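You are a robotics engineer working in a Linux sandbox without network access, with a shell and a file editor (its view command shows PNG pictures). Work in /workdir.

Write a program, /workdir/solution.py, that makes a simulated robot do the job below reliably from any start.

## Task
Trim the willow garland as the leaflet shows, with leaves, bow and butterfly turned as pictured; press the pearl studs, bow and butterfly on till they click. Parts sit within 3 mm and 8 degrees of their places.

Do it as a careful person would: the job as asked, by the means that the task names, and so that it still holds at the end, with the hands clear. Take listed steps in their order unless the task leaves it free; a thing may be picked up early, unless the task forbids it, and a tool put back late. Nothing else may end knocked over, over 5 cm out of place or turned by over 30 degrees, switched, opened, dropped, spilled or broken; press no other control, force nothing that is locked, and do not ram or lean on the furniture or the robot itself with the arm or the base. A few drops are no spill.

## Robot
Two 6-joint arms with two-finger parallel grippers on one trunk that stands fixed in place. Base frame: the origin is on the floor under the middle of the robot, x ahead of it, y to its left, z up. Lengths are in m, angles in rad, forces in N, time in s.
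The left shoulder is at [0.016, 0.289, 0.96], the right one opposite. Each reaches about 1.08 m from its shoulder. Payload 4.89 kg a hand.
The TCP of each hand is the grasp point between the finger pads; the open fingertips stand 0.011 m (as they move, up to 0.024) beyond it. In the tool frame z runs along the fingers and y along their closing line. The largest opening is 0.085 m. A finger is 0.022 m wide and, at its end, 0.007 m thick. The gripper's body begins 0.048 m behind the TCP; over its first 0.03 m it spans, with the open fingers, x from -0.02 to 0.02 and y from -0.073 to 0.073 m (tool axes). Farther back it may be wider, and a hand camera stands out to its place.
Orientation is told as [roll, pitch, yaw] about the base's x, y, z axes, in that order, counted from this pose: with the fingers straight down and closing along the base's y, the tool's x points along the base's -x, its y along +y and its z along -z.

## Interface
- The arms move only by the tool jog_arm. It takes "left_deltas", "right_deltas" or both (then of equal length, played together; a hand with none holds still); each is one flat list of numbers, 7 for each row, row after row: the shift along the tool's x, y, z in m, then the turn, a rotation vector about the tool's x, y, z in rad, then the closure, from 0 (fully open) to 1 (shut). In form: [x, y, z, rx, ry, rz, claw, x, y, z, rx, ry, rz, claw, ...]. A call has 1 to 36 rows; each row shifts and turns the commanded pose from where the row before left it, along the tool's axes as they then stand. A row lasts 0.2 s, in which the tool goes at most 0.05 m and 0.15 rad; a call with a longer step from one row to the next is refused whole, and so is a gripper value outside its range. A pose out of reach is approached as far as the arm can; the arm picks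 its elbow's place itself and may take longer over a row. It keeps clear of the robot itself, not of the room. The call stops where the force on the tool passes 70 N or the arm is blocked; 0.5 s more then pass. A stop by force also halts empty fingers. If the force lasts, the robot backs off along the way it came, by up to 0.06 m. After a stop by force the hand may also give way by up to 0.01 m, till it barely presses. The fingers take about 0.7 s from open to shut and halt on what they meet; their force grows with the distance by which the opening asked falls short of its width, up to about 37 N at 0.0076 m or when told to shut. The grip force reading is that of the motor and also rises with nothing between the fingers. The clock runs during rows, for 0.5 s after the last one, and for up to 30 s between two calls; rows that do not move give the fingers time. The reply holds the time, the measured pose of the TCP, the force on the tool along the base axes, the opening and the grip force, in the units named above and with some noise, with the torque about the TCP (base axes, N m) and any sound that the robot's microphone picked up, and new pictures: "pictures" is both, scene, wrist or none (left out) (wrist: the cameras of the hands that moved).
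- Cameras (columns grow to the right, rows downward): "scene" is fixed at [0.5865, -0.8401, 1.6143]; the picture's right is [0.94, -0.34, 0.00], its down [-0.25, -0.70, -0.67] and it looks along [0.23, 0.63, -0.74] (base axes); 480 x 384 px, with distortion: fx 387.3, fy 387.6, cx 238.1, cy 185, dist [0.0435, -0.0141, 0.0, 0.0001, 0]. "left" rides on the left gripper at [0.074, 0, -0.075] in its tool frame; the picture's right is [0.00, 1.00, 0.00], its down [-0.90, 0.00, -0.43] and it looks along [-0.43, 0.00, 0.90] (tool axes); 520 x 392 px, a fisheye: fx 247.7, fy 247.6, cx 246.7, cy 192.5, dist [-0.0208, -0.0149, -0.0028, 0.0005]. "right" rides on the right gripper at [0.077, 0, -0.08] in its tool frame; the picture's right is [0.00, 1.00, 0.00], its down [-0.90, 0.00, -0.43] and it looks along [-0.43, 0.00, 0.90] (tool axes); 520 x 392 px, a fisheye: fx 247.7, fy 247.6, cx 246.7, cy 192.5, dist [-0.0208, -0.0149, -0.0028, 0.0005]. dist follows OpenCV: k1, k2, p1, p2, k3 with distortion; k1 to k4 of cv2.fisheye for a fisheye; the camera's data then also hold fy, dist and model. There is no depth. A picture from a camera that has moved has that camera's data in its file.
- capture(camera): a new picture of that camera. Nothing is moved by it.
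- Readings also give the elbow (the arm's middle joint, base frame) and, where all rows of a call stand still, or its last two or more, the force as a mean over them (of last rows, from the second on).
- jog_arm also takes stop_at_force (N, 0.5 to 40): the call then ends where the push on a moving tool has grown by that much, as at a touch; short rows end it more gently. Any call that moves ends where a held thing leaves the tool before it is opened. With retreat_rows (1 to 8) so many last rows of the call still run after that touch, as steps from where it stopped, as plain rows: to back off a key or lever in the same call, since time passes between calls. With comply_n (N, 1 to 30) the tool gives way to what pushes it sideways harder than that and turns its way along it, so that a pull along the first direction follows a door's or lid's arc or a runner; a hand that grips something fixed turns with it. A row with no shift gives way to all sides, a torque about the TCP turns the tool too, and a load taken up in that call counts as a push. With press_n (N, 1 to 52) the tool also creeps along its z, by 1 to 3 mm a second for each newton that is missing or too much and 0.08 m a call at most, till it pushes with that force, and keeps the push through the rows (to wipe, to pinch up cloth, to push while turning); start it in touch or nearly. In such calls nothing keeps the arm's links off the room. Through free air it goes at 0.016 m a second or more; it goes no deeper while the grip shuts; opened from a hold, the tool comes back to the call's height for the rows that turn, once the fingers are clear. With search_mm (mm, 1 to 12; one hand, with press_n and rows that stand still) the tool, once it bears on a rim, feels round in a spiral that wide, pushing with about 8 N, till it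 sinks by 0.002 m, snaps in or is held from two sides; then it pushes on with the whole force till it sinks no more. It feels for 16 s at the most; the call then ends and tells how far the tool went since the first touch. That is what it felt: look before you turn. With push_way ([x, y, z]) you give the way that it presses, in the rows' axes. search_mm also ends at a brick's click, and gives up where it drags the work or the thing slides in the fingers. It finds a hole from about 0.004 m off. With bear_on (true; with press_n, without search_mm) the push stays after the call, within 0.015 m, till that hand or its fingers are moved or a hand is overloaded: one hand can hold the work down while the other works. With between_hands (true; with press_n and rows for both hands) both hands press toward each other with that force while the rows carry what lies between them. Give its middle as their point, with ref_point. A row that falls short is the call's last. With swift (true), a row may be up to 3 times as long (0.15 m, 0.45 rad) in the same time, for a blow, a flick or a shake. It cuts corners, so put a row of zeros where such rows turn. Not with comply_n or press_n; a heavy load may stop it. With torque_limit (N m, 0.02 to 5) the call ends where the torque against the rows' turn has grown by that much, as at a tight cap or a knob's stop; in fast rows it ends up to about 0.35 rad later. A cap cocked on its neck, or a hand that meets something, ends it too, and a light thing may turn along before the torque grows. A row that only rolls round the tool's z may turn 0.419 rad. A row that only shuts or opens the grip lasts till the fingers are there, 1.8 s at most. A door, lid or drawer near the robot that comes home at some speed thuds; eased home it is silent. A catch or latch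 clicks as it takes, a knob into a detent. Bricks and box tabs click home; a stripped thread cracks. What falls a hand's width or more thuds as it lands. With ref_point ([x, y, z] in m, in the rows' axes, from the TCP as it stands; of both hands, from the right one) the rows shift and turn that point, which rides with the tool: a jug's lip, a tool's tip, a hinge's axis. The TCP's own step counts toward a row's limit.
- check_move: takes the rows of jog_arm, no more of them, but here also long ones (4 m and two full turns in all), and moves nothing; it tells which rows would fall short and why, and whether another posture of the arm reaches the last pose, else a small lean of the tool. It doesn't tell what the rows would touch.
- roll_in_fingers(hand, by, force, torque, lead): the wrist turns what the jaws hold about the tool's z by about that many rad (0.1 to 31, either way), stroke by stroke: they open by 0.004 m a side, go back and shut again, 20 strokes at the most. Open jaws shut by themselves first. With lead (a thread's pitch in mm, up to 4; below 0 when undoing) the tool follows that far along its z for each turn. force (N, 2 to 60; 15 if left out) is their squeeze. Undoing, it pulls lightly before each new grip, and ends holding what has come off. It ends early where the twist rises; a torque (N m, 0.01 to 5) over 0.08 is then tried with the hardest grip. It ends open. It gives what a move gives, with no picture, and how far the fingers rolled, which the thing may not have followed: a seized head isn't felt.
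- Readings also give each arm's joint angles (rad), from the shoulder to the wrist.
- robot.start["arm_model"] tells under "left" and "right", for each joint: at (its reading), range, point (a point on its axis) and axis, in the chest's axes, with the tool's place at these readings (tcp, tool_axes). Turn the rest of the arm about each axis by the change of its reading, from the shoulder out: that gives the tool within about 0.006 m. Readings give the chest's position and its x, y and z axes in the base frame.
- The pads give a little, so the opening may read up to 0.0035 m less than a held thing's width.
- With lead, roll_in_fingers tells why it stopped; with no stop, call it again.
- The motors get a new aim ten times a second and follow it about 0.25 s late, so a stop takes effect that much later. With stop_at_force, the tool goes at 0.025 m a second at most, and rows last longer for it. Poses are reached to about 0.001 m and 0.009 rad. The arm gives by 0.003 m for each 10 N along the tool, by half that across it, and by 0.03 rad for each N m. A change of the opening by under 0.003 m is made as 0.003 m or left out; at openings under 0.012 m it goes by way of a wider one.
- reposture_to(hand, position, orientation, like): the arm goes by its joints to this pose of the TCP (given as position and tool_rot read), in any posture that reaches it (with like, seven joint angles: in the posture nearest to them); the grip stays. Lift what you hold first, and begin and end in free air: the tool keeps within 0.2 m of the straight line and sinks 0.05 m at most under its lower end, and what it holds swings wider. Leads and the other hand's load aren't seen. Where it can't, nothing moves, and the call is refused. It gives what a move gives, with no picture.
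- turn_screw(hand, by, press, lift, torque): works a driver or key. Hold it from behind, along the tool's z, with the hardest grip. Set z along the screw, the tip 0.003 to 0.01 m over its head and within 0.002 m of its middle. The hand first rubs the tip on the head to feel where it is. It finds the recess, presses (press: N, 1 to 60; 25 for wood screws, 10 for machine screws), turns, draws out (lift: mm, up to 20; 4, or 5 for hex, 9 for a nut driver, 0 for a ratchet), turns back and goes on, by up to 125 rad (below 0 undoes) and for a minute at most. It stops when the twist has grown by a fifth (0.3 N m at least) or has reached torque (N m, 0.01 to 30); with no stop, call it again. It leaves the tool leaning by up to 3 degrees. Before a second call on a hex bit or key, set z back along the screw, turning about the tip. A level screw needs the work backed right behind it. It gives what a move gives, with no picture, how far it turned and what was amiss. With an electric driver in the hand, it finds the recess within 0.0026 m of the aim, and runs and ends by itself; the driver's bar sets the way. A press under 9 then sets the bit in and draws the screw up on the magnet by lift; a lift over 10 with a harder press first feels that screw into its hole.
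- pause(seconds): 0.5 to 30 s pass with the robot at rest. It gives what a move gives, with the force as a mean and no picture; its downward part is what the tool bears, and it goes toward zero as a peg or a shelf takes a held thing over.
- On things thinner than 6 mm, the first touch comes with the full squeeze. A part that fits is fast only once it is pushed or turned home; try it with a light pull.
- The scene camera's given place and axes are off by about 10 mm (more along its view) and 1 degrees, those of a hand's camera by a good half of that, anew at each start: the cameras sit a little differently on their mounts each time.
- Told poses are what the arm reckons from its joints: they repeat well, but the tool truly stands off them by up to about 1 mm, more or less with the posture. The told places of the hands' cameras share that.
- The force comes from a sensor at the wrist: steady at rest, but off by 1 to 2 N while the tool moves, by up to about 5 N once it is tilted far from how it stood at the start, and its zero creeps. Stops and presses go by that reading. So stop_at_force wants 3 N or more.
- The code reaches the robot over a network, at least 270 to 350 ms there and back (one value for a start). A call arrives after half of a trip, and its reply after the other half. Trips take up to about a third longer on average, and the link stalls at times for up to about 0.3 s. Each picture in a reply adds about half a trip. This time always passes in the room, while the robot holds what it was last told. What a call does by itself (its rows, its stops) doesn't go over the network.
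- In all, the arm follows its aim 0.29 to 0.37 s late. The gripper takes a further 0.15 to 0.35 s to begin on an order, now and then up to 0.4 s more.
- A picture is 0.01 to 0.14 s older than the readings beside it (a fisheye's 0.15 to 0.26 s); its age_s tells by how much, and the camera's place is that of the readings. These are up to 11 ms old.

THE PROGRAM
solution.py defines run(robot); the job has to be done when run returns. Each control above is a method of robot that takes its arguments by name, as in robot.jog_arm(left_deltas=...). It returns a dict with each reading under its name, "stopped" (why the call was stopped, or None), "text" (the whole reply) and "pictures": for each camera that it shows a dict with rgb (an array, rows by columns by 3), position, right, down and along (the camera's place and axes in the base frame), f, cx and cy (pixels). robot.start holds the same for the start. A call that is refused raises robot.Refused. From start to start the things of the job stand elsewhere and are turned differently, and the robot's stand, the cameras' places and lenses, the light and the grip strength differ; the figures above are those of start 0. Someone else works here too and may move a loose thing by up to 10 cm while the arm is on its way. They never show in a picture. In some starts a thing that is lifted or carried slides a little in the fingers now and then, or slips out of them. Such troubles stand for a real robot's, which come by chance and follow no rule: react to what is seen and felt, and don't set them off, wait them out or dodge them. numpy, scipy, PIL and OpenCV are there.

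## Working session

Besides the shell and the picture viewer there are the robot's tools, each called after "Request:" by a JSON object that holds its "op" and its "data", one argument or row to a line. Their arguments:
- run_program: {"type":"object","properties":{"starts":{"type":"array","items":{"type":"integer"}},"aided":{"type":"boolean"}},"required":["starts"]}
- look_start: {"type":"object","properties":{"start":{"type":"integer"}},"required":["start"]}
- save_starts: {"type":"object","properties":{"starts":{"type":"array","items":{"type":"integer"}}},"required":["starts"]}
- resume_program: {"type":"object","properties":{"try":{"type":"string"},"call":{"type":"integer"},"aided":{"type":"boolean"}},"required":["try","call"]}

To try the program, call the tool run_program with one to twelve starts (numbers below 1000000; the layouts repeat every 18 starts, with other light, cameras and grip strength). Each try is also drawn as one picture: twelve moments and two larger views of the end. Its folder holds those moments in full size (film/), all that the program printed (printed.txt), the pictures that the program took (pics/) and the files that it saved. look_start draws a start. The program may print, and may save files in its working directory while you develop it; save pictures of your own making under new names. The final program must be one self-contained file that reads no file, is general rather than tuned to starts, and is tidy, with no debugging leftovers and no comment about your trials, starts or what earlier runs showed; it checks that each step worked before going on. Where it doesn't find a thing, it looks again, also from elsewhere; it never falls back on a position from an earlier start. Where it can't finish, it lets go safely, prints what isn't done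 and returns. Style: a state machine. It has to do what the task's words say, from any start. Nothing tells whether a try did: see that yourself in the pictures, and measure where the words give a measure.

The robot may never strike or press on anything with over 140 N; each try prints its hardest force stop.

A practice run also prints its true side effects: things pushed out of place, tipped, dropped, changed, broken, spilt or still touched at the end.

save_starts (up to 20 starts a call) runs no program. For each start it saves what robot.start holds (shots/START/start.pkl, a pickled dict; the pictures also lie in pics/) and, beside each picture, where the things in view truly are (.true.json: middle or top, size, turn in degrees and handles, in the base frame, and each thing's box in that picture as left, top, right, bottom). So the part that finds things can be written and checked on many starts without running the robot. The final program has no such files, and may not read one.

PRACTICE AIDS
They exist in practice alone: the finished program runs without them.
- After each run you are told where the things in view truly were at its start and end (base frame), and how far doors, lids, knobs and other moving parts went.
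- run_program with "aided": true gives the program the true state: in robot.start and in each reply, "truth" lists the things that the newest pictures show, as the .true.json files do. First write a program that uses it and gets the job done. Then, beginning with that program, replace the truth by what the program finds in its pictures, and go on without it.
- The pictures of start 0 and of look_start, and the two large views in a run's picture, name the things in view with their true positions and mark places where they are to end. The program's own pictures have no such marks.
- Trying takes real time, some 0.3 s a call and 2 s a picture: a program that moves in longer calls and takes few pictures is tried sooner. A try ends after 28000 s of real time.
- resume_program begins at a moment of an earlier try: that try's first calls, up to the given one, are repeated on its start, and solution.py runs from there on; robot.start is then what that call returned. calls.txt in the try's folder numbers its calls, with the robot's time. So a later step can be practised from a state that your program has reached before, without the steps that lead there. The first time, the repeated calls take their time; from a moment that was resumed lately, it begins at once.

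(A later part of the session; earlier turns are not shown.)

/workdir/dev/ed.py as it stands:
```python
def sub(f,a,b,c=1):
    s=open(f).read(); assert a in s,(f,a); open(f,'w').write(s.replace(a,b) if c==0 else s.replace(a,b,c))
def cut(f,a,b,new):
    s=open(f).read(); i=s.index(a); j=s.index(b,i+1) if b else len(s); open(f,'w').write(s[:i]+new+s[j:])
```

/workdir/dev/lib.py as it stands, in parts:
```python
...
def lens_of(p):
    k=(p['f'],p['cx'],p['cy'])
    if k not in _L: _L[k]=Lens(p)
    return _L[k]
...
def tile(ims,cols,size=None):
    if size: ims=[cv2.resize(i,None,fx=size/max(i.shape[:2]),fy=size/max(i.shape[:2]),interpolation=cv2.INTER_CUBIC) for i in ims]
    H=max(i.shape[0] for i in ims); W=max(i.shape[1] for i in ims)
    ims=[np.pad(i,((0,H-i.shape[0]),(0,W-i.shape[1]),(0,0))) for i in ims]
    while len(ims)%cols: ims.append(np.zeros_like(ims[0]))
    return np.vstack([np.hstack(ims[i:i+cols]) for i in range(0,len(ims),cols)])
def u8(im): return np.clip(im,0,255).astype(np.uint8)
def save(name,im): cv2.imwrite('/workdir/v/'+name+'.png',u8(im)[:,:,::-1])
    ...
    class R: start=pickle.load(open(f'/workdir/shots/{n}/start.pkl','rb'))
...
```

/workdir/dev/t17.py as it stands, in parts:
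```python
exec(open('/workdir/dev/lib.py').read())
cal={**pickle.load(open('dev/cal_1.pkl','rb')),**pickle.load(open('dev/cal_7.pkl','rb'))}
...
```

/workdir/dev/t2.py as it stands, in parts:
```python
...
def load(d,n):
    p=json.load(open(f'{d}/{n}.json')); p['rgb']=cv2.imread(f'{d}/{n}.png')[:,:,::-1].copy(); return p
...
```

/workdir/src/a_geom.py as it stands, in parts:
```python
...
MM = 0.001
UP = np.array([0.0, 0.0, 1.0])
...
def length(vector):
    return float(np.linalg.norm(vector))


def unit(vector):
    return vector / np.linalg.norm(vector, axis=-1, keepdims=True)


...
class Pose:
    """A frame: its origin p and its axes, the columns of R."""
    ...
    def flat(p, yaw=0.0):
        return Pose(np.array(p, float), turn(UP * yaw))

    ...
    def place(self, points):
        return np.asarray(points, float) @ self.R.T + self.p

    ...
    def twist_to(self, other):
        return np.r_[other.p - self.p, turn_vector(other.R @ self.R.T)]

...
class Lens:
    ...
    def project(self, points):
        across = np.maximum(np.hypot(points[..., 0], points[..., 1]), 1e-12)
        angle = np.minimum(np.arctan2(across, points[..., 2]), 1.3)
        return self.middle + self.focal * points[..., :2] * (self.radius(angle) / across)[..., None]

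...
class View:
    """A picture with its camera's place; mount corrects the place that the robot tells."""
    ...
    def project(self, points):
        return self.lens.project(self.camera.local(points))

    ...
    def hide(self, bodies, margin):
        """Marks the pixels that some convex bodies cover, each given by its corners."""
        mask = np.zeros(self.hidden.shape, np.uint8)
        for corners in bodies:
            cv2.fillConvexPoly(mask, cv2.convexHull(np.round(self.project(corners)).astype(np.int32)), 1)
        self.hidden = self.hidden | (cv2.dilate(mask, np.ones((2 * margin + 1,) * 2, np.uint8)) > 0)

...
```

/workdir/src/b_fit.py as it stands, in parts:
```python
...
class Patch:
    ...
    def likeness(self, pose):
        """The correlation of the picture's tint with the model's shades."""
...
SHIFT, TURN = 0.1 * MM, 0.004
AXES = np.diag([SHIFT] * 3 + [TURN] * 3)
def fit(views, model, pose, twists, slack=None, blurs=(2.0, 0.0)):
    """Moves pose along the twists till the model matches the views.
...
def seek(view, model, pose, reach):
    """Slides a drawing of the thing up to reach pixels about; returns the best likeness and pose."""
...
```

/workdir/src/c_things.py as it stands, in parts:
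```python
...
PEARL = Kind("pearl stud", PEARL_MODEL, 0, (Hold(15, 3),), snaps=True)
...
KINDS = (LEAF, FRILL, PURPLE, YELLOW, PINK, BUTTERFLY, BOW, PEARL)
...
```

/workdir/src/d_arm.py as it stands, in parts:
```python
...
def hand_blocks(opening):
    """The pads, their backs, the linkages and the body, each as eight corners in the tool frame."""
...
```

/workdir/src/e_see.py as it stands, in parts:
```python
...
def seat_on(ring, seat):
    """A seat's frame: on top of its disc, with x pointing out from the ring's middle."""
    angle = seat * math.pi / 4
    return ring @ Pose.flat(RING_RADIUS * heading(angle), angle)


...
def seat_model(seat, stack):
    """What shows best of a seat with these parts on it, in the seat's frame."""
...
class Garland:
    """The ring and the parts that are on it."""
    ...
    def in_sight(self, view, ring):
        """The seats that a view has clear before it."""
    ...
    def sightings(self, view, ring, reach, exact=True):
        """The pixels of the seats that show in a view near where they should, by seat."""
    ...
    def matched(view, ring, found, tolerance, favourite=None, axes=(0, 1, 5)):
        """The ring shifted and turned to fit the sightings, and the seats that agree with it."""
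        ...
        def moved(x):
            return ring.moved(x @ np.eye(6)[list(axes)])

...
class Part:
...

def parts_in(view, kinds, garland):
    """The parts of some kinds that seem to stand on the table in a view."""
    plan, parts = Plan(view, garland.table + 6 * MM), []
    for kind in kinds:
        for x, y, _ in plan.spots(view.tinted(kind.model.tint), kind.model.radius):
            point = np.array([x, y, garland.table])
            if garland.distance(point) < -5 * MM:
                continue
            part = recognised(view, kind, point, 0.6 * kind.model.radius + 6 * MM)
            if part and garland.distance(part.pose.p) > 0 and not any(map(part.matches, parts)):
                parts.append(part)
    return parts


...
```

```bash
cd /workdir; cat runs/009_start25/trace.txt | cut -c1-200 | head -60
```

```text
  find_ring
  calibrate
    (794.7,-25.0,774.0) (0.0,0.0,0.0) [('pear', 0.69), ('pear', 0.62)] {'leaf pair': 2, 'lace frill': 1, 'purple flower': 1, 'yellow flower': 1, 'pink flower': 1, 'pearl stud': 1, 'bow': 1}
  calibrate
    (794.6,-24.8,773.9) (-0.1,-1.9,-2.2) [('pear', 0.69), ('pear', 0.62)] {}
  choose
== 67s right purple flower (809.3,-170.1) seat None yaw 60 tilt 0 spin -40 cost 0.0
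     s25 fit 0.92 (-0.4,-0.3) 4.8deg
  descend
     #31 {'stop_at_force': 5.0} z22.0 w59.2 F [-0.0, -0.0, 1.0] 
     s26 fit 0.91 (-0.4,-0.1) 0.1deg
  close
  set_down
     #35 {'stop_at_force': 4.0} h-0.0 (0.2,-0.3) w47.2 F [-1.0, 0.0, 3.0] 
  choose
== 152s right leaf pair (905.8,-422.6) seat 7 yaw 0 tilt 0 spin 0 cost 0.1
     s27 fit 0.98 (-0.9,0.3) 2.3deg
  descend
     #40 {'stop_at_force': 5.0} z25.7 w33.2 F [-0.0, 0.0, 1.0] 
     s28 fit 0.95 (-0.5,0.1) 0.1deg
  close
  carry
     s29 fit 0.88 (-0.6,-0.6) 0.3deg
     s29 ring True 4 (1.1,2.7) 0.2deg
  thread
     #46 {'stop_at_force': 4.0} h2.9 (-0.2,0.2) w20.4 F [-0.0, -0.0, 2.0] stopped in row 13 (right hand): the force on the tool changed by as much as was asked; the commanded pose now lies on the row'
     #47 {'press_n': 8, 'search_mm': 4} h2.7 (0.1,0.1) w20.4 F [-2.0, -4.0, 10.0] 
     #48 {'press_n': 8, 'search_mm': 4} h2.8 (-0.2,0.4) w20.4 F [-0.0, 3.0, 8.0] 
     #49 {'press_n': 8, 'search_mm': 4} h2.8 (0.1,0.3) w20.4 F [-0.0, -4.0, 8.0] 
  !! the leaf pair did not go over its peg
  carry
     s30 fit 0.78 (-0.1,-0.1) -0.5deg
     s30 ring False 4 (0.0,0.0) 0.0deg
  !! the ring is not where it was
  refind_ring
     s31 ring False 5 (0.0,0.0) 0.0deg
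     s32 ring False 4 (0.0,0.0) 0.0deg
     s33 ring False 4 (0.0,0.0) 0.0deg
  carry
     s34 fit 0.79 (-0.0,-0.1) -0.2deg
     s34 ring False 4 (0.0,0.0) 0.0deg
  !! the ring is not where it was
  refind_ring
     s35 ring False 5 (0.0,0.0) 0.0deg
     s36 ring False 4 (0.0,0.0) 0.0deg
     s37 ring False 4 (0.0,0.0) 0.0deg
  carry
     s38 fit 0.80 (0.0,-0.0) -0.1deg
     s38 ring False 4 (0.0,0.0) 0.0deg
  !! the ring is not where it was
  refind_ring
     s39 ring False 5 (0.0,0.0) 0.0deg
     s40 ring False 4 (0.0,0.0) 0.0deg
     s41 ring False 4 (0.0,0.0) 0.0deg
  carry
     s42 fit 0.81 (-0.0,0.1) 0.1deg
     s42 ring False 4 (0.0,0.0) 0.0deg
  !! the ring is not where it was
  refind_ring
     s43 ring False 5 (0.0,0.0) 0.0deg
```

```bash
cd /workdir; cat > dev/tr.py <<'E'
import sys,re
for d in sys.argv[1:]:
    s=open(d+'/trace.txt').read()
    s=re.sub(r"\{'stop_at_force': [\d.]+\}","feel",s); s=re.sub(r"\{'press_n': (\d+), 'search_mm': \d+\}",r"SEARCH\1",s); s=re.sub(r"\{'press_n': (\d+)\}",r"press\1",s)
    s=re.sub(r"\.0([,\]])",r"\1",s); s=re.sub(r", ",",",s); s=s.replace('deg','°')
    s=re.sub(r"#\d+ ","",s); s=re.sub(r"w[\d.]+ F (\[.*?\]) *\n",r"\n",s)
    s=re.sub(r"\n +"," ",s)
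    for a,b in (('descend','D'),('close','C'),('carry','K'),('thread','T'),('seat verify','V'),('verify','V'),(' choose',''),('ring True','R'),(' fit ',' '),('heard: ','')): s=s.replace(a,b)
    print(s)
E
python dev/tr.py runs/009_start20 | cut -c1-700
```

```text
  find_ring calibrate (828.8,-59.7,774.0) (0,0,0.0) [('pear',0.61)] {'leaf pair': 2,'lace frill': 1,'purple flower': 1,'pearl stud': 2,'bow': 1} calibrate (829.9,-59.1,774.5) (4.1,-3.4,-3.0) [('pear',0.61)] {}
== 64s right pearl stud (1041.9,-98.4) seat None yaw 220 tilt -36 spin 80 cost 1.1 s25 0.23 (-5.9,-0.5) 0.0° !! the pearl stud is not where it was search_near survey
== 185s right leaf pair (1049.2,-465.0) seat None yaw 180 tilt -20 spin 120 cost 1.1 s43 0.98 (-0.2,-0.6) 8.8° D feel z27.1  s44 0.98 (-0.1,-0.1) 0.0° C set_down feel h0.1 (0.7,1.1) 
== 223s right leaf pair (896.9,-290.4) seat 7 yaw 180 tilt 8 spin -180 cost 0.8 s45 0.99 (-0.7,-0.0) -6.6° D feel z26.2  s46 0.98 (-0,-0.2) -0.0° C K s47 0.97 (-0.7,0.1) -0.2° s47 R 3 (-0.7,-0.3) -0.5° T feel h21.2 (0.1,0.3) w20.0 F [0,0,1] stopped in row 7 (right hand): the force on the tool changed by as much as was asked; the commanded pose now lies on the row's lin SEARCH8 h-0.2 (-0.3,-0.6) w20.0 F [0,0,1] stopped in row 5 (right hand): it sank and bears again,or is held from two sides; the commanded pose is now the measured one straighten s48 0.81 (-0.1,0.2) 0.2° V s49 ring False 3 (0,0.0) 0.0° s49 0.91 (-1,-0.1) 0.2°
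== 253s right leaf pair (689.1,-214.7) seat 5 yaw 180 tilt 0 spin 0 cost 0.2 s50 0.98 (-0,-0.1) 3.0° D feel z25.3  s51 0.97 (0.1,-0.1) -0.2° C K s52 0.95 (0.1,-0.2) -0.1° s52 R 6 (-1.2,-0.1) -0.2° T feel h-0.1 (-0,1.0)  V s53 ring False 3 (0,0.0) 0.0° s53 0.93 (0,0.4) -0.1°
== 127s left leaf pair (654.3,109.7) seat 3 yaw 180 tilt 0 spin 0 cost 0.1 s54 0.98 (-0.2,0.4) -0.6° D feel z25.8  s55 0.98 (-0,-0.2) 0.0° C K s56 0.92 (-0.3,-0.1) -0.1° s56 R 3 (1,0.6) 0.4° T feel h-0.1 (0.5,-0.3)  V s57 ring False 3 (0,0.0) 0.0° s57 0.93 (0.5,0.0) 0.2°
== 285s right leaf pair (641.9,261.1) seat 1 yaw 0 tilt 8 spin 0 cost 1.0 s58 0.96 (-0.1,0.3) 0.8° D feel z26.5  s59 0.89 (-0,0.4) 0.1° C K s60 0.95 (-0.6,-1.4) 0.0° s60 R 4 (-1,-0.3) -0.4° T feel h0.1 (-0.6,-0.7)  V s61 ring False 3 (0,0.0) 0.0° s61 0.91 (-0.7,-0.8) -0.2°
== 344s right lace frill (813.8,-504.6) seat 6 yaw 330 tilt 0 spin -240 cost 0.0 s62 0.87 (0.2,0.3) -0.3° D feel z28.8  s63 0.85 (0.1,-0.2) 0.0° C K s64 0.85 (0.1,-0.1) -0.5° s64 R 4 (-0.9,-0.7) 0.1° T feel h0.2 (0.5,0.4)  V s65 R 5 (0.2,0.1) 0.0° s65 0.85 (0.3,-0.0) -0.4°
== 316s left lace frill (892,241.4) seat 2 yaw 0 tilt 0 spin 240 cost 0.0 s66 0.87 (0.2,-0.1) 0.3° D feel z28.8  s67 0.86 (-0.2,-0.1) 0.0° C K s68 0.90 (-0.1,-0.2) -0.4° s68 R 5 (1.9,0.7) 0.6° T feel h-0.2 (0.1,-0.1)  V s69 R 4 (-0.5,-0.5) -0.2° s69 0.85 (-0.1,0.6) 0.2°
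== 402s left purple flower (750.1,367.6) seat 1 yaw 0 tilt 8 spin 300 cost 0.6 s70 0.96 (-0.2,-0.1) -5.5° D feel z23.0  s71 0.95 (0.2,0.0) 0.0° C K s72 0.91 (3.5,-0.4) 0.4° s72 R 4 (1,-0.8) -0.2° T feel h10.9 (0.2,0.2) w47.2 F [-1,-0,1] stopped in row 7 (left hand): the force on the tool changed by as much as was asked; the commanded pose now lies on the row's line SEARCH8 h1.2 (0,0.9)  V s73 ring False 4 (0,0.0) 0.0° s73 0.96 (-0,0.8) 0.3°
== 447s left yellow flower (814.9,154.3) seat 2 yaw 300 tilt 0 spin -60 cost 0.0 s74 0.97 (-0.7,0.3) 2.0° D feel z22.1  s75 0.97 (0.1,0.0) -0.1° C K s76 0.70 (0.5,0.2) 0.8° s76 R 5 (-6.6,5.4) -4.4° T feel h19.0 (0.2,0.4) w47.2 F [0,0,2] stopped in row 4 (left hand): the force on the tool changed by as much as was asked; the commanded pose now lies on the row's line SEARCH8 h0.5 (-3.1,2.2) w47.2 F [0,-0,1] stopped in row 5 (left hand): it sank and bears again,or is held from two sides; the commanded pose is now the measured one V s77 R 6 (-0.1,0.6) 0.2° s77 0.96 (-0.1,-0.2) -1.2°
== 478s left pink flower (729.3,114.8) seat 3 yaw 300 tilt 0 spin -120 cost 0.0 s78 0.95 (-0.4,0.4) -5.6° D feel z22.4  s79 0.94 (-0.1,-0.4) -0.1° C K s80 0.95 (-0.3,-0.1) 0.6° s80 R 4 (-0.4,-0.4) 0.1° T feel h0.1 (0.3,0.3)  V s81 ring False 1 (0,0.0) 0.0° s81 0.92 (0.2,0.5) 0.2°
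== 375s right purple flower (824.3,-238.5) seat 7 yaw 60 tilt 0 spin 0 cost 0.2 s82 0.96 (-0.3,0.2) -1.6° D feel z22.4  s83 0.00 (0,0.0) -0.0° !! the fingers did not come down round the purple flower
== 517s right purple flower (824,-238.3) seat 7 yaw 60 tilt 0 spin 0 cost 0.2 !! the purple flower is not where it was search_near
== 527s right yellow flower (847,-382.9) seat 6 yaw 0 tilt 0 spin 120 cost 0.0 s88 0.97 (-0,-0.1) -4.0° D feel z22.8  s89 0.96 (0.3,0.1) -0.1° C K s90 0.95 (0.2,-0.1) 0.2° s90 R 5 (-1.3,0.3) -0.6° T feel h0.8 (-0.2,0.0)  V s91 R 6 (0,-0.1) -0.0° s91 0.95 (0.1,0.1) -0.1°
== 553s right pink flower (977,-340.0) seat 5 yaw 0 tilt 8 spin 120 cost 0.7 s92 0.93 (-0.7,0.2) -1.9° D feel z24.0  s93 0.94 (0.2,0.0) -0.0° C K s94 0.96 (0.2,-0.2) 0.1° s94 R 5 (0.3,-0.3) 0.1° T feel h0.2 (0.1,-0.1) w47.2 F [-1,1,1] stopped in row 9 (right hand): the force on the tool changed by as much as was asked; the commanded pose now lies on the row's lin V s95 R 6 (0,-0.1) -0.1° s95 0.93 (-0.1,-0.1) -0.1°
== 579s right purple flower (785.2,-298.8) seat 7 yaw 0 tilt 0 spin 60 cost 0.1 s96 0.96 (-0.2,-0.2) -4.0° D feel z22.8  s97 0.96 (0.3,-0.1) 0.0° C K s98 0.97 (0.1,-0.2) -0.0° s98 R 5 (-0.2,0.3) 0.0° T feel h0.3 (0.3,-0.3)  V s99 R 4 (-0.1,0.3) 0.0° s99 0.96 (0.3,-0.8) 0.1°
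== 604s right pearl stud (901,-436.5) seat 6 yaw 350 tilt 0 spin -260 cost 0.0 s100 0.95 (-0.4,-0.5) 0.0° D feel z27.1  s101 0.82 (0.6,0.1) 0.0° C K s102 R 5 (0.3,-0.8) 0.1° T feel h8.6 (0,0.1) w14.8 F [-1,-0,1] stopped in row 4 (right hand): the force on the tool changed by as much as was asked; the commanded pose now lies on the row's lin SEARCH8 h2.2 (-0.2,0.0) w14.8 F [-0,0,2] stopped in row 5 (right hand): it sank and bears again,or is held from two sides; the commanded pose is now the measured one seat press5 h2.2 (-0.1,0.1)  press16 h1.2 (-0.4,0.0) w14.8 F [-5,-1,16]  snap V s103 R 5 (0.2,0.7) 0.0° s103 0.79 (0.5,-0.4) 0.0°
== 636s right pearl stud (716.5,-336.5) seat 5 yaw 0 tilt 0 spin 140 cost 0.0 s104 0.96 (-0.7,-0.2) 0.0° D feel z26.8  s105 0.60 (0.1,0.1) 0.0° C K s106 R 5 (0,-0.6) -0.1° T feel h8.4 (-0,0.4) w14.8 F [-0,-0,1] stopped in row 4 (right hand): the force on the tool changed by as much as was asked; the commanded pose now lies on the row's lin SEARCH8 h1.8 (0.4,0.7) w14.8 F [-0,-0,2] stopped in row 5 (right hand): it sank and bears again,or is held from two sides; the commanded pose is now the measured one seat press5 h1.7 (0.4,0.8)  press16 h1.4 (0.4,0.8)  press25 h-1.3 (0.9,1.0) w14.8 F [-6,-3,22]  snap V s107 R 3 (0.4,1.0) -0.1° s107 0.83 (0.6,-0.2) 0.0°
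== 670s right pearl stud (1080.6,-297.0) seat None yaw 210 tilt -36 spin 70 cost 0.5 s108 0.93 (0.8,-0.7) 0.0° D feel z29.2  s109 0.80 (0.1,-0.0) 0.0° C set_down feel h0.2 (-0.4,-0.3) w14.4 F [-0,-2,1] stopped in row 6 (right hand): the force on the tool changed by as much as was asked; the commanded pose now lies on the row's lin
== 695s right pearl stud (890.4,-308.2) seat 7 yaw 290 tilt 0 spin -240 cost 0.1 s110 0.96 (-0.3,-0.3) 0.0° D feel z27.0  s111 0.59 (0.3,-0.2) 0.0° C K s112 R 4 (0.3,-0.0) 0.1° T feel h3.8 (0.1,-0.3)  seat press5 h2.0 (0,-0.2)  press16 h0.9 (0,-0.1) w14.8 F [-3,-0,14]  snap V s113 R 4 (0,0.0) -0.0° s113 0.94 (0.7,0.0) 0.0°
== 724s right pearl stud (617.1,34.5) seat 3 yaw 30 tilt 0 spin 210 cost 0.0 s114 0.96 (-0.7,-0.7) 0.0° D feel z26.9  s115 0.39 (0.5,0.0) 0.0° C K s116 R 5 (0,-0.6) -0.0° T feel h8.1 (0.1,0.0) w14.4 F [-0,0,1] stopped in row 4 (right hand): the force on the tool changed by as much as was asked; the commanded pose now lies on the row's lin SEARCH8 h1.8 (-0.3,-0.4) w14.4 F [0,0,1] stopped in row 5 (right hand): it sank and bears again,or is held from two sides; the commanded pose is now the measured one seat press5 h1.7 (-0.2,-0.4)  press16 h0.6 (-0.4,-0.3) w14.4 F [-5,-2,16]  snap V s117 R 5 (-0.3,-0.1) 0.1° s117 0.43 (5.3,1.5) 0.0°
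== 755s right pearl stud (590.6,181.4) seat 2 yaw 40 tilt 0 spin 250 cost 0.0 s118 0.96 (-1,-0.5) 0.0° D feel z26.5  s119 0.39 (0.3,0.3) 0.0° C K s120 R 4 (-0.1,0.4) 0.1° T feel h3.6 (-0.3,0.7)  seat press5 h1.9 (-0.1,0.8)  press16 h1.7 (0.1,0.8)  press25 h-1.6 (0.6,1.0) w14.8 F [-4,-0,22]  snap V s121 ring False 3 (0,0.0) 0.0° s121 0.79 (0.5,-0.1) 0.0°
== 506s left pearl stud (826.4,278.8) seat 1 yaw 0 tilt 8 spin 290 cost 0.6 s122 0.98 (-0.6,0.2) 0.0° D feel z28.6  s123 0.62 (0.4,0.1) 0.0° C K s124 R 5 (1.4,-0.1) 0.5° T feel h3.6 (-0.2,-0.0)  seat press5 h1.9 (0.1,-0.1)  press16 h1.6 (0.6,-0.2)  press25 h-0.5 (0.9,-0.3) w14.8 F [-3,1,23]  snap V s125 R 3 (0.5,-0.5) -0.0° s125 0.54 (1.1,-0.3) 0.0°
== 820s left bow (768.3,264.7) seat 4 yaw 140 tilt 0 spin 0 cost 0.0 s126 0.97 (0.1,-0.4) -0.5° D feel z35.6  s127 0.96 (-0.2,0.3) 0.1° C K s128 0.95 (0.1,0.1) 0.2° s128 R 5 (-1.3,1.4) -0.2° T feel h4.5 (0.3,-0.1)  seat press5 h1.4 (0.3,0.0)  press16 h1.2 (0.8,-0.3)  press25 h-0.1 (0.8,-0.2) w19.6 F [-4,2,24]  snap V s129 R 4 (1.3,0.4) 0.3° s129 0.93 (-0.7,0.1) -0.1°
== 790s right butterfly (991.5,-245.7) seat 0 yaw 0 tilt 14 spin 0 cost 1.2 s130 0.95 (-0.1,0.5) -1.3° D feel z34.6  s131 0.95 (-0,0.0) -0.0° C K s132 0.75 (0.3,-0.1) 0.3° s132 R 4 (-1.7,-1.1) -0.7° T feel h6.7 (-0.4,0.1) w16.0 F [0,-0,-0] stopped in row 4 (right hand): the force on the tool changed by as much as was asked; the commanded pose now lies on the row's lin SEARCH8 h0.5 (0.1,-0.0)  straighten s133 0.64 (-0,-0.1) -0.3° seat press5 h0.6 (0,0.4)  press16 h0.4 (0.3,0.5)  press25 h-1.0 (0.4,0.4) w16.0 F [-5,-4,24]  snap V s134 ring False 3 (0,0.0) 0.0° s134 0.71 (0,0.0) -0.5° finish
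end 913s
```

```bash
cd /workdir; cat >> dev/lib.py <<'E'
def PP(x): return None if x is None else Pose(*x)
def shots(d):
    S=pickle.load(open(f'/workdir/runs/{d}/shots.pkl','rb'))
    for s in S:
        for k in ('tool','mount','ring','held'): s[k]=PP(s[k])
    return S
def sview(s,hide=True):
    v=View(s['pic'],lens_of(s['pic']),s['mount'],s['gains'])
    if hide: v.hide([s['tool'].place(b) for b in hand_blocks(s['opening'])],2)
    return v
def sgarland(s):
    g=Garland(); g.pose=s['ring']; g.stacks=[tuple(KINDS[k] for k in st) for st in s['stacks']]; return g
E
cat > dev/sh.py <<'E'
exec(open('/workdir/dev/lib.py').read())
ims=[]; S=None
for a in sys.argv[1:]:
    if 'start' in a: S=shots(a); continue
    im=u8(S[int(a)]['pic']['rgb'][...,:3]).copy(); cv2.putText(im,a,(5,25),0,0.8,(255,255,0),2); ims.append(im)
save('a',tile(ims,3 if len(ims)>4 else 2))
E
python dev/sh.py 009_start25 28 29 30 31; sed -n 40,52p runs/009_start25/calls.txt | cut -c1-250
```

```text
40 159.3 s jog_arm
41 160.9 s jog_arm
42 163.6 s jog_arm
43 167.6 s jog_arm
44 170.0 s jog_arm
45 171.8 s jog_arm
46 175.5 s jog_arm
47 193.2 s jog_arm
48 210.4 s jog_arm
49 227.6 s jog_arm
50 229.0 s jog_arm
51 230.8 s jog_arm
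52 234.3 s jog_arm
```

View /workdir/v/a.png

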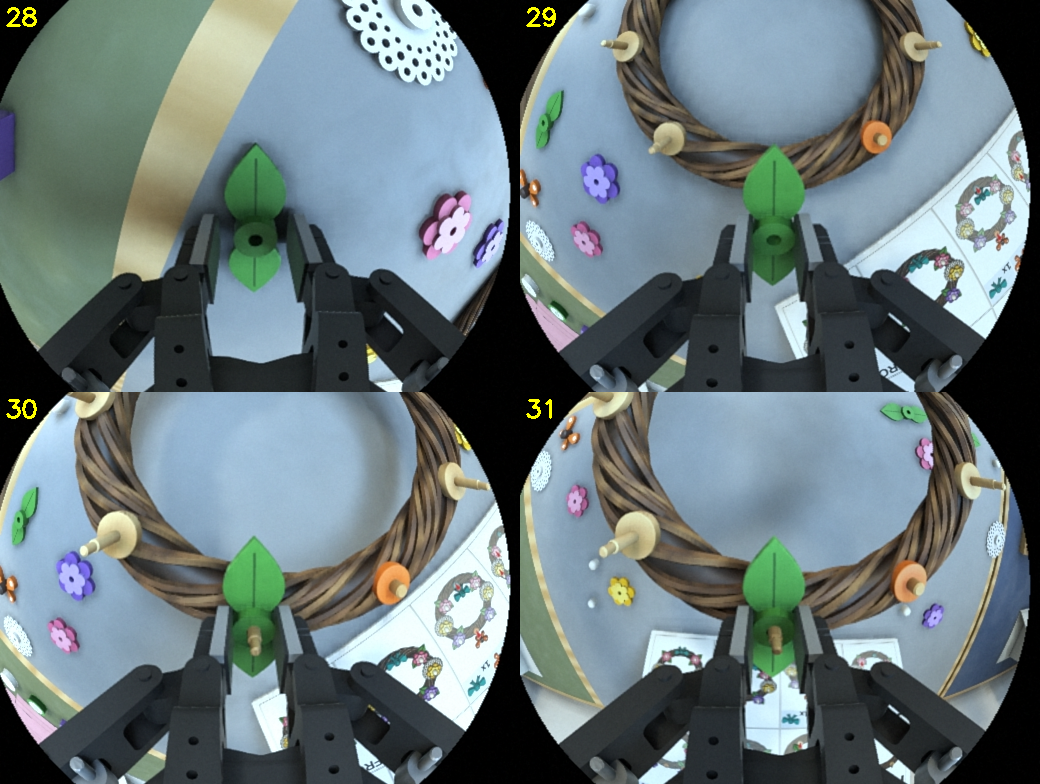

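```bash
cd /workdir; cat > dev/t18.py <<'E'
exec(open('/workdir/dev/lib.py').read())
for d in sys.argv[1:]:
    S=shots(d); k=0
    for i,s in enumerate(S):
        if s['state'] not in ('carry','straighten') or s['held'] is None: continue
        k+=1
        if '25' in d and k>2: break
        v=sview(s); kind=KINDS[s['task']['kind']]; P=s['tool']@s['held']; P=Pose.flat(P.p,P.yaw)
        y=s['tool'].R[:,1]; x=np.cross(y,UP)
        tw=[np.r_[SHIFT*x,0,0,0],np.r_[SHIFT*y,0,0,0],np.r_[SHIFT*UP,0,0,0],np.r_[0,0,0,TURN*y],AXES[5]]
        if kind is PEARL: tw=tw[:3]
        Q,pa=fit([v],kind.model,P,tw,blurs=(1.5,0.0)); t=P.twist_to(Q)
        print(i,kind.name[:6],s['task']['tilt'],'x%.1f y%.1f z%.1f pitch %.1f yaw %.1f'%(t[:3]@x*1e3,t[:3]@y*1e3,t[2]*1e3,math.degrees(t[3:]@y),math.degrees(t[5])),'%.2f'%pa[0].likeness(Q),'noise %.0f'%pa[0].noise)
E
python dev/t18.py 009_start20 009_start25
```

```text
47 leaf p 8 x-0.9 y-0.3 z0.2 pitch 0.7 yaw -0.1 0.98 noise 45
48 leaf p 8 x-0.4 y0.1 z0.2 pitch 0.1 yaw 0.2 0.81 noise 47
52 leaf p 0 x-0.1 y-0.2 z0.1 pitch -0.5 yaw -0.2 0.96 noise 64
56 leaf p 0 x-0.2 y-0.2 z0.0 pitch -0.4 yaw -0.0 0.93 noise 20
60 leaf p 8 x-1.5 y-0.3 z0.1 pitch -0.3 yaw -0.0 0.95 noise 57
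64 lace f 0 x-0.3 y-0.2 z0.7 pitch -0.2 yaw -0.6 0.86 noise 193
68 lace f 0 x-0.6 y-0.2 z0.9 pitch 0.3 yaw -0.3 0.91 noise 71
72 purple 8 x-1.3 y-0.1 z1.3 pitch -2.1 yaw 1.0 0.71 noise 89
76 yellow 0 x0.7 y0.1 z0.9 pitch -3.2 yaw 0.4 0.81 noise 155
80 pink f 0 x0.1 y-0.3 z-0.3 pitch -0.3 yaw 0.6 0.95 noise 46
90 yellow 0 x0.2 y-0.2 z-0.2 pitch 0.0 yaw 0.2 0.95 noise 74
94 pink f 8 x0.2 y-0.2 z0.1 pitch -0.3 yaw 0.0 0.97 noise 76
98 purple 0 x0.1 y-0.3 z-0.1 pitch -0.1 yaw 0.0 0.97 noise 55
102 pearl  0 x4.7 y-3.0 z-4.8 pitch 0.0 yaw 0.0 0.09 noise 139
106 pearl  0 x1.9 y-0.2 z-1.3 pitch 0.0 yaw 0.0 0.17 noise 57
112 pearl  0 x3.2 y-0.1 z-3.4 pitch 0.0 yaw 0.0 -0.41 noise 115
116 pearl  0 x-10.0 y-0.5 z9.3 pitch 0.0 yaw 0.0 -0.45 noise 122
120 pearl  0 x2.1 y-0.2 z-2.7 pitch 0.0 yaw 0.0 0.23 noise 74
124 pearl  8 x3.1 y-0.2 z-3.0 pitch 0.0 yaw 0.0 -0.13 noise 75
128 bow 0 x-1.0 y0.2 z1.5 pitch 0.3 yaw 0.2 0.96 noise 69
132 butter 14 x-0.0 y-0.2 z0.7 pitch -1.3 yaw 0.4 0.76 noise 121
133 butter 14 x-0.5 y-0.1 z0.7 pitch -0.7 yaw -0.3 0.66 noise 122
29 leaf p 0 x-0.9 y-0.9 z-0.6 pitch 5.4 yaw 0.3 0.97 noise 35
30 leaf p 0 x-0.3 y0.0 z-1.0 pitch 5.7 yaw -0.1 0.86 noise 46
```

```bash
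cd /workdir; cat > dev/t19.py <<'E'
exec(open('/workdir/dev/lib.py').read())
S=shots(sys.argv[1])
for i,s in enumerate(S):
    if s['state'] not in ('carry','verify'): continue
    v=sview(s); g=sgarland(s); kind=KINDS[s['task']['kind']]
    if s['held']: v.hide([(s['tool']@s['held']).place(kind.model.hull)],4)
    else: g.stacks[s['task']['seat']]+=(kind,)
    found=g.sightings(v,g.pose,12); ring,ag=g.matched(v,g.pose,found,1.6); o=[]
    for seat in g.in_sight(v,g.pose):
        l,_=seek(v,seat_model(seat,g.stacks[seat]),seat_on(g.pose,seat),12)
        o.append('%d%s:%.0f/%s'%(seat,g.stacks[seat][-1].name[:2] if g.stacks[seat] else '',100*l,'%.1f'%length(found[seat]-v.project(seat_on(ring,seat).p)) if seat in found else '-'))
    print(i,s['state'][0],*o,end=' || ' if s['state']=='carry' else '\n')
E
python dev/t19.py 009_start20
```

```text
47 c 0:68/0.1 1:63/0.2 5:63/0.2 6:60/0.1 || 49 v 0:71/0.1 6:69/0.1 7le:51/0.1
52 c 1:43/0.2 3:54/0.3 4:76/0.3 5:91/0.1 6:83/0.1 7le:52/0.2 || 53 v 4:81/0.2 5le:48/0.4 6:81/0.2
56 c 2:88/0.2 3:90/0.2 4:81/0.0 || 57 v 2:87/0.2 3le:47/0.4 4:82/0.3
60 c 0:59/0.3 3le:59/0.1 4:77/0.1 6:63/0.1 7le:48/0.1 || 61 v 0:68/0.1 1le:45/0.4 2:68/0.3
64 c 1le:41/0.3 2:43/0.2 4:72/0.3 5le:51/0.1 || 65 v 1le:42/0.2 2:43/0.1 4:72/0.3 5le:51/0.2 6la:91/0.3
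68 c 2:86/0.2 3le:57/0.6 4:61/0.4 5le:36/- 6la:76/0.1 || 69 v 2la:90/0.3 3le:57/0.7 4:73/0.2 5le:40/0.1
72 c 0:62/0.6 2la:92/0.4 7le:45/0.9 || 73 v 1pu:73/0.6 2la:48/0.3 6la:52/0.2 7le:34/-
76 c 2la:56/0.3 3le:40/- 4:48/0.4 5le:32/- 6la:61/0.3 || 77 v 0:52/0.1 1pu:73/0.3 2ye:55/0.2 3le:53/0.3 4:72/0.5 5le:38/-
80 c 2ye:56/0.1 3le:50/0.4 4:72/0.5 5le:38/- || 81 v 3pi:88/0.8
90 c 2ye:64/0.6 3pi:69/0.2 4:61/0.3 5le:62/0.1 6la:60/0.2 || 91 v 0:49/0.4 3pi:68/0.1 4:67/0.6 5le:57/0.2 6ye:56/0.1 7le:53/0.2
94 c 1pu:66/0.6 2ye:67/0.6 3pi:79/0.4 4:80/0.5 5le:51/0.1 || 95 v 2ye:68/0.7 3pi:79/0.4 4:80/0.4 5pi:87/0.2 6ye:70/0.3 7le:47/0.2
98 c 2ye:65/0.5 3pi:71/0.2 4:65/0.3 5pi:89/0.1 6ye:59/0.1 || 99 v 1pu:67/0.7 2ye:65/0.7 6ye:53/0.0 7pu:82/0.8
102 c 2ye:67/0.2 3pi:77/0.5 4:75/0.3 5pi:91/0.4 6ye:51/0.1 || 103 v 1pu:63/0.7 2ye:64/0.7 4:72/0.3 5pi:89/0.2 6pe:49/0.3
106 c 2ye:68/0.6 3pi:82/0.3 4:79/0.3 5pi:92/0.1 6pe:57/0.2 || 107 v 3pi:76/0.3 4:80/0.2
112 c 1pu:71/0.7 2ye:68/0.6 6pe:56/0.1 7pu:81/1.0 || 113 v 0:65/0.2 1pu:68/0.7 6pe:53/0.1
116 c 3pi:90/0.5 4:85/0.5 5pe:74/0.1 6pe:65/0.2 7pe:67/0.1 || 117 v 2ye:68/0.2 4:86/0.3 5pe:73/0.1 6pe:65/0.2
120 c 2ye:65/0.4 3pe:81/0.3 6pe:64/0.1 7pe:69/0.3 || 121 v 0:53/0.4 3pe:86/0.1
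124 c 1pu:75/0.4 2pe:52/0.1 4:69/0.0 5pe:62/0.1 6pe:60/0.4 || 125 v 2pe:53/0.0 6pe:62/0.1
128 c 0:51/0.4 1pe:64/0.8 2pe:61/0.5 3pe:78/0.4 4:83/0.9 || 129 v 1pe:62/0.4 2pe:63/0.3 3pe:87/0.2 4bo:62/0.4
132 c 1pe:68/0.5 2pe:64/0.5 5pe:78/0.1 6pe:59/0.2 7pe:68/0.7 || 134 v 0bu:76/0.4 1pe:69/0.4 7pe:77/0.3
```

```bash
cd /workdir; cat > dev/sc.py <<'E'
exec(open('/workdir/dev/lib.py').read())
ims=[]; S=None
for a in sys.argv[1:]:
    if 'start' in a: S=shots(a); continue
    s=S[int(a)]; v=sview(s); kind=KINDS[s['task']['kind']]
    P=s['tool']@s['held'] if s['held'] else Pose(*s['task']['pose'])
    c=v.project(P.p+UP*0.005); r=max(45,int(kind.model.radius*2600))
    im=cv2.getRectSubPix(u8(v.rgb),(2*r,2*r),tuple(map(float,c))); im=cv2.resize(im,(300,300),interpolation=cv2.INTER_CUBIC); cv2.putText(im,a,(5,25),0,0.8,(255,255,0),2); ims.append(im)
save('a',tile(ims,4))
E
python dev/sc.py 009_start20 71 72 75 76 101 102 105 106 115 116 119 120
```

```text
(no output)
```

View /workdir/v/a.png

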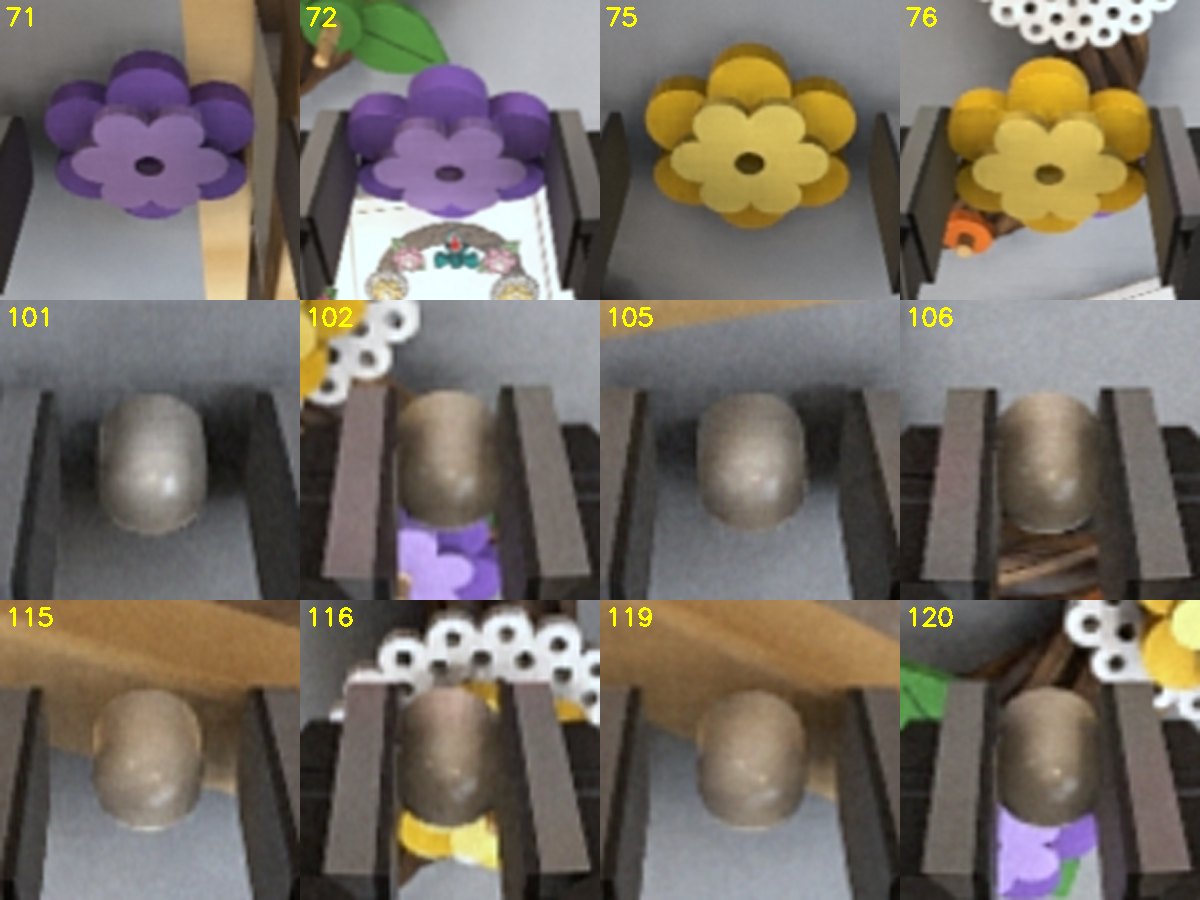

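```bash
cd /workdir; python - <<'E'
exec(open('dev/ed.py').read())
sub('src/e_see.py','''def parts_in(view''','''def in_hand(view, kind, tool, expected):
    """A held part, which may have slid along the pads or turned between them."""
    closing = tool.R[:, 1]
    along = unit(np.cross(closing, UP))
    twists = [np.r_[SHIFT * way, 0, 0, 0] for way in (along, closing, UP)] + [np.r_[0, 0, 0, TURN * closing], AXES[5]]
    if kind is PEARL:
        pose, _ = fit([view], kind.model, expected, twists[:1], blurs=(1.5, 0.0))
        return Part(kind, pose)
    best = None
    for pitch in (0.0, 0.15, -0.15):
        start = expected.moved(np.r_[0, 0, 0, pitch * closing])
        pose, patches = fit([view], kind.model, seek(view, kind.model, start, 14)[1], twists,
                            slack=(50, 5, 20, 50, 50), blurs=(2.5, 1.2, 0.0))
        part = Part(kind, pose, patches[0].likeness(pose))
        if best is None or part.likeness > best.likeness:
            best = part
        if best.likeness > 0.9 or length(expected.twist_to(best.pose) * [1, 1, 0, 0.03, 0.03, 0]) < 1.2 * MM:
            break
    return best


def parts_in(view''')
E
cat > dev/t18.py <<'E'
exec(open('/workdir/dev/lib.py').read())
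for d in sys.argv[1:]:
    S=shots(d); k=0
    for i,s in enumerate(S):
        if s['state'] not in ('carry','straighten') or s['held'] is None: continue
        k+=1
        if '009_start25' in d and k>2: break
        v=sview(s); kind=KINDS[s['task']['kind']]; P=s['tool']@s['held']; P=Pose.flat(P.p,P.yaw)
        y=s['tool'].R[:,1]; x=np.cross(y,UP); t0=time.time()
        Q=in_hand(v,kind,s['tool'],P); t=P.twist_to(Q.pose)
        print(i,kind.name[:6],s['task']['tilt'],'x%.1f y%.1f z%.1f pitch %.1f yaw %.1f'%(t[:3]@x*1e3,t[:3]@y*1e3,t[2]*1e3,math.degrees(t[3:]@y),math.degrees(t[5])),'%.2f'%Q.likeness,'%.1fs'%(time.time()-t0))
E
python dev/t18.py 009_start20 009_start25
```

```text
47 leaf p 8 x-0.9 y-0.3 z0.2 pitch 0.7 yaw -0.1 0.98 1.1s
48 leaf p 8 x-0.4 y0.1 z0.2 pitch 0.1 yaw 0.2 0.81 0.7s
52 leaf p 0 x-0.1 y-0.2 z0.1 pitch -0.5 yaw -0.2 0.96 1.1s
56 leaf p 0 x-0.2 y-0.2 z0.0 pitch -0.3 yaw -0.0 0.93 1.0s
60 leaf p 8 x-1.5 y-0.3 z0.1 pitch -0.3 yaw -0.0 0.95 1.1s
64 lace f 0 x-0.3 y-0.2 z0.7 pitch -0.2 yaw -0.6 0.86 0.3s
68 lace f 0 x-0.6 y-0.1 z0.9 pitch 0.3 yaw -0.3 0.91 0.4s
72 purple 8 x3.3 y-0.1 z-0.8 pitch 4.0 yaw 0.6 0.98 0.4s
76 yellow 0 x3.7 y-0.1 z-0.6 pitch 1.9 yaw 0.1 0.96 0.4s
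80 pink f 0 x0.1 y-0.3 z-0.2 pitch -0.3 yaw 0.6 0.95 0.3s
90 yellow 0 x0.2 y-0.2 z-0.2 pitch 0.0 yaw 0.2 0.95 0.3s
94 pink f 8 x0.2 y-0.2 z0.1 pitch -0.3 yaw 0.0 0.97 0.5s
98 purple 0 x0.1 y-0.3 z-0.1 pitch -0.2 yaw -0.0 0.97 0.4s
102 pearl  0 x0.7 y-0.0 z0.0 pitch 0.0 yaw 0.0 1.00 0.0s
106 pearl  0 x0.8 y0.0 z0.0 pitch 0.0 yaw 0.0 1.00 0.0s
112 pearl  0 x0.3 y0.0 z0.0 pitch 0.0 yaw 0.0 1.00 0.0s
116 pearl  0 x-0.5 y0.0 z0.0 pitch 0.0 yaw 0.0 1.00 0.0s
120 pearl  0 x-0.0 y0.0 z0.0 pitch 0.0 yaw 0.0 1.00 0.0s
124 pearl  8 x0.3 y0.0 z0.0 pitch 0.0 yaw 0.0 1.00 0.0s
128 bow 0 x-1.0 y0.2 z1.5 pitch 0.2 yaw 0.2 0.96 0.6s
132 butter 14 x-0.0 y-0.2 z0.7 pitch -1.2 yaw 0.4 0.76 0.5s
133 butter 14 x-0.5 y-0.1 z0.7 pitch -0.7 yaw -0.3 0.66 0.5s
29 leaf p 0 x-0.9 y-0.9 z-0.5 pitch 5.5 yaw 0.3 0.97 1.1s
30 leaf p 0 x-0.3 y0.0 z-1.0 pitch 5.8 yaw -0.1 0.86 2.8s
```

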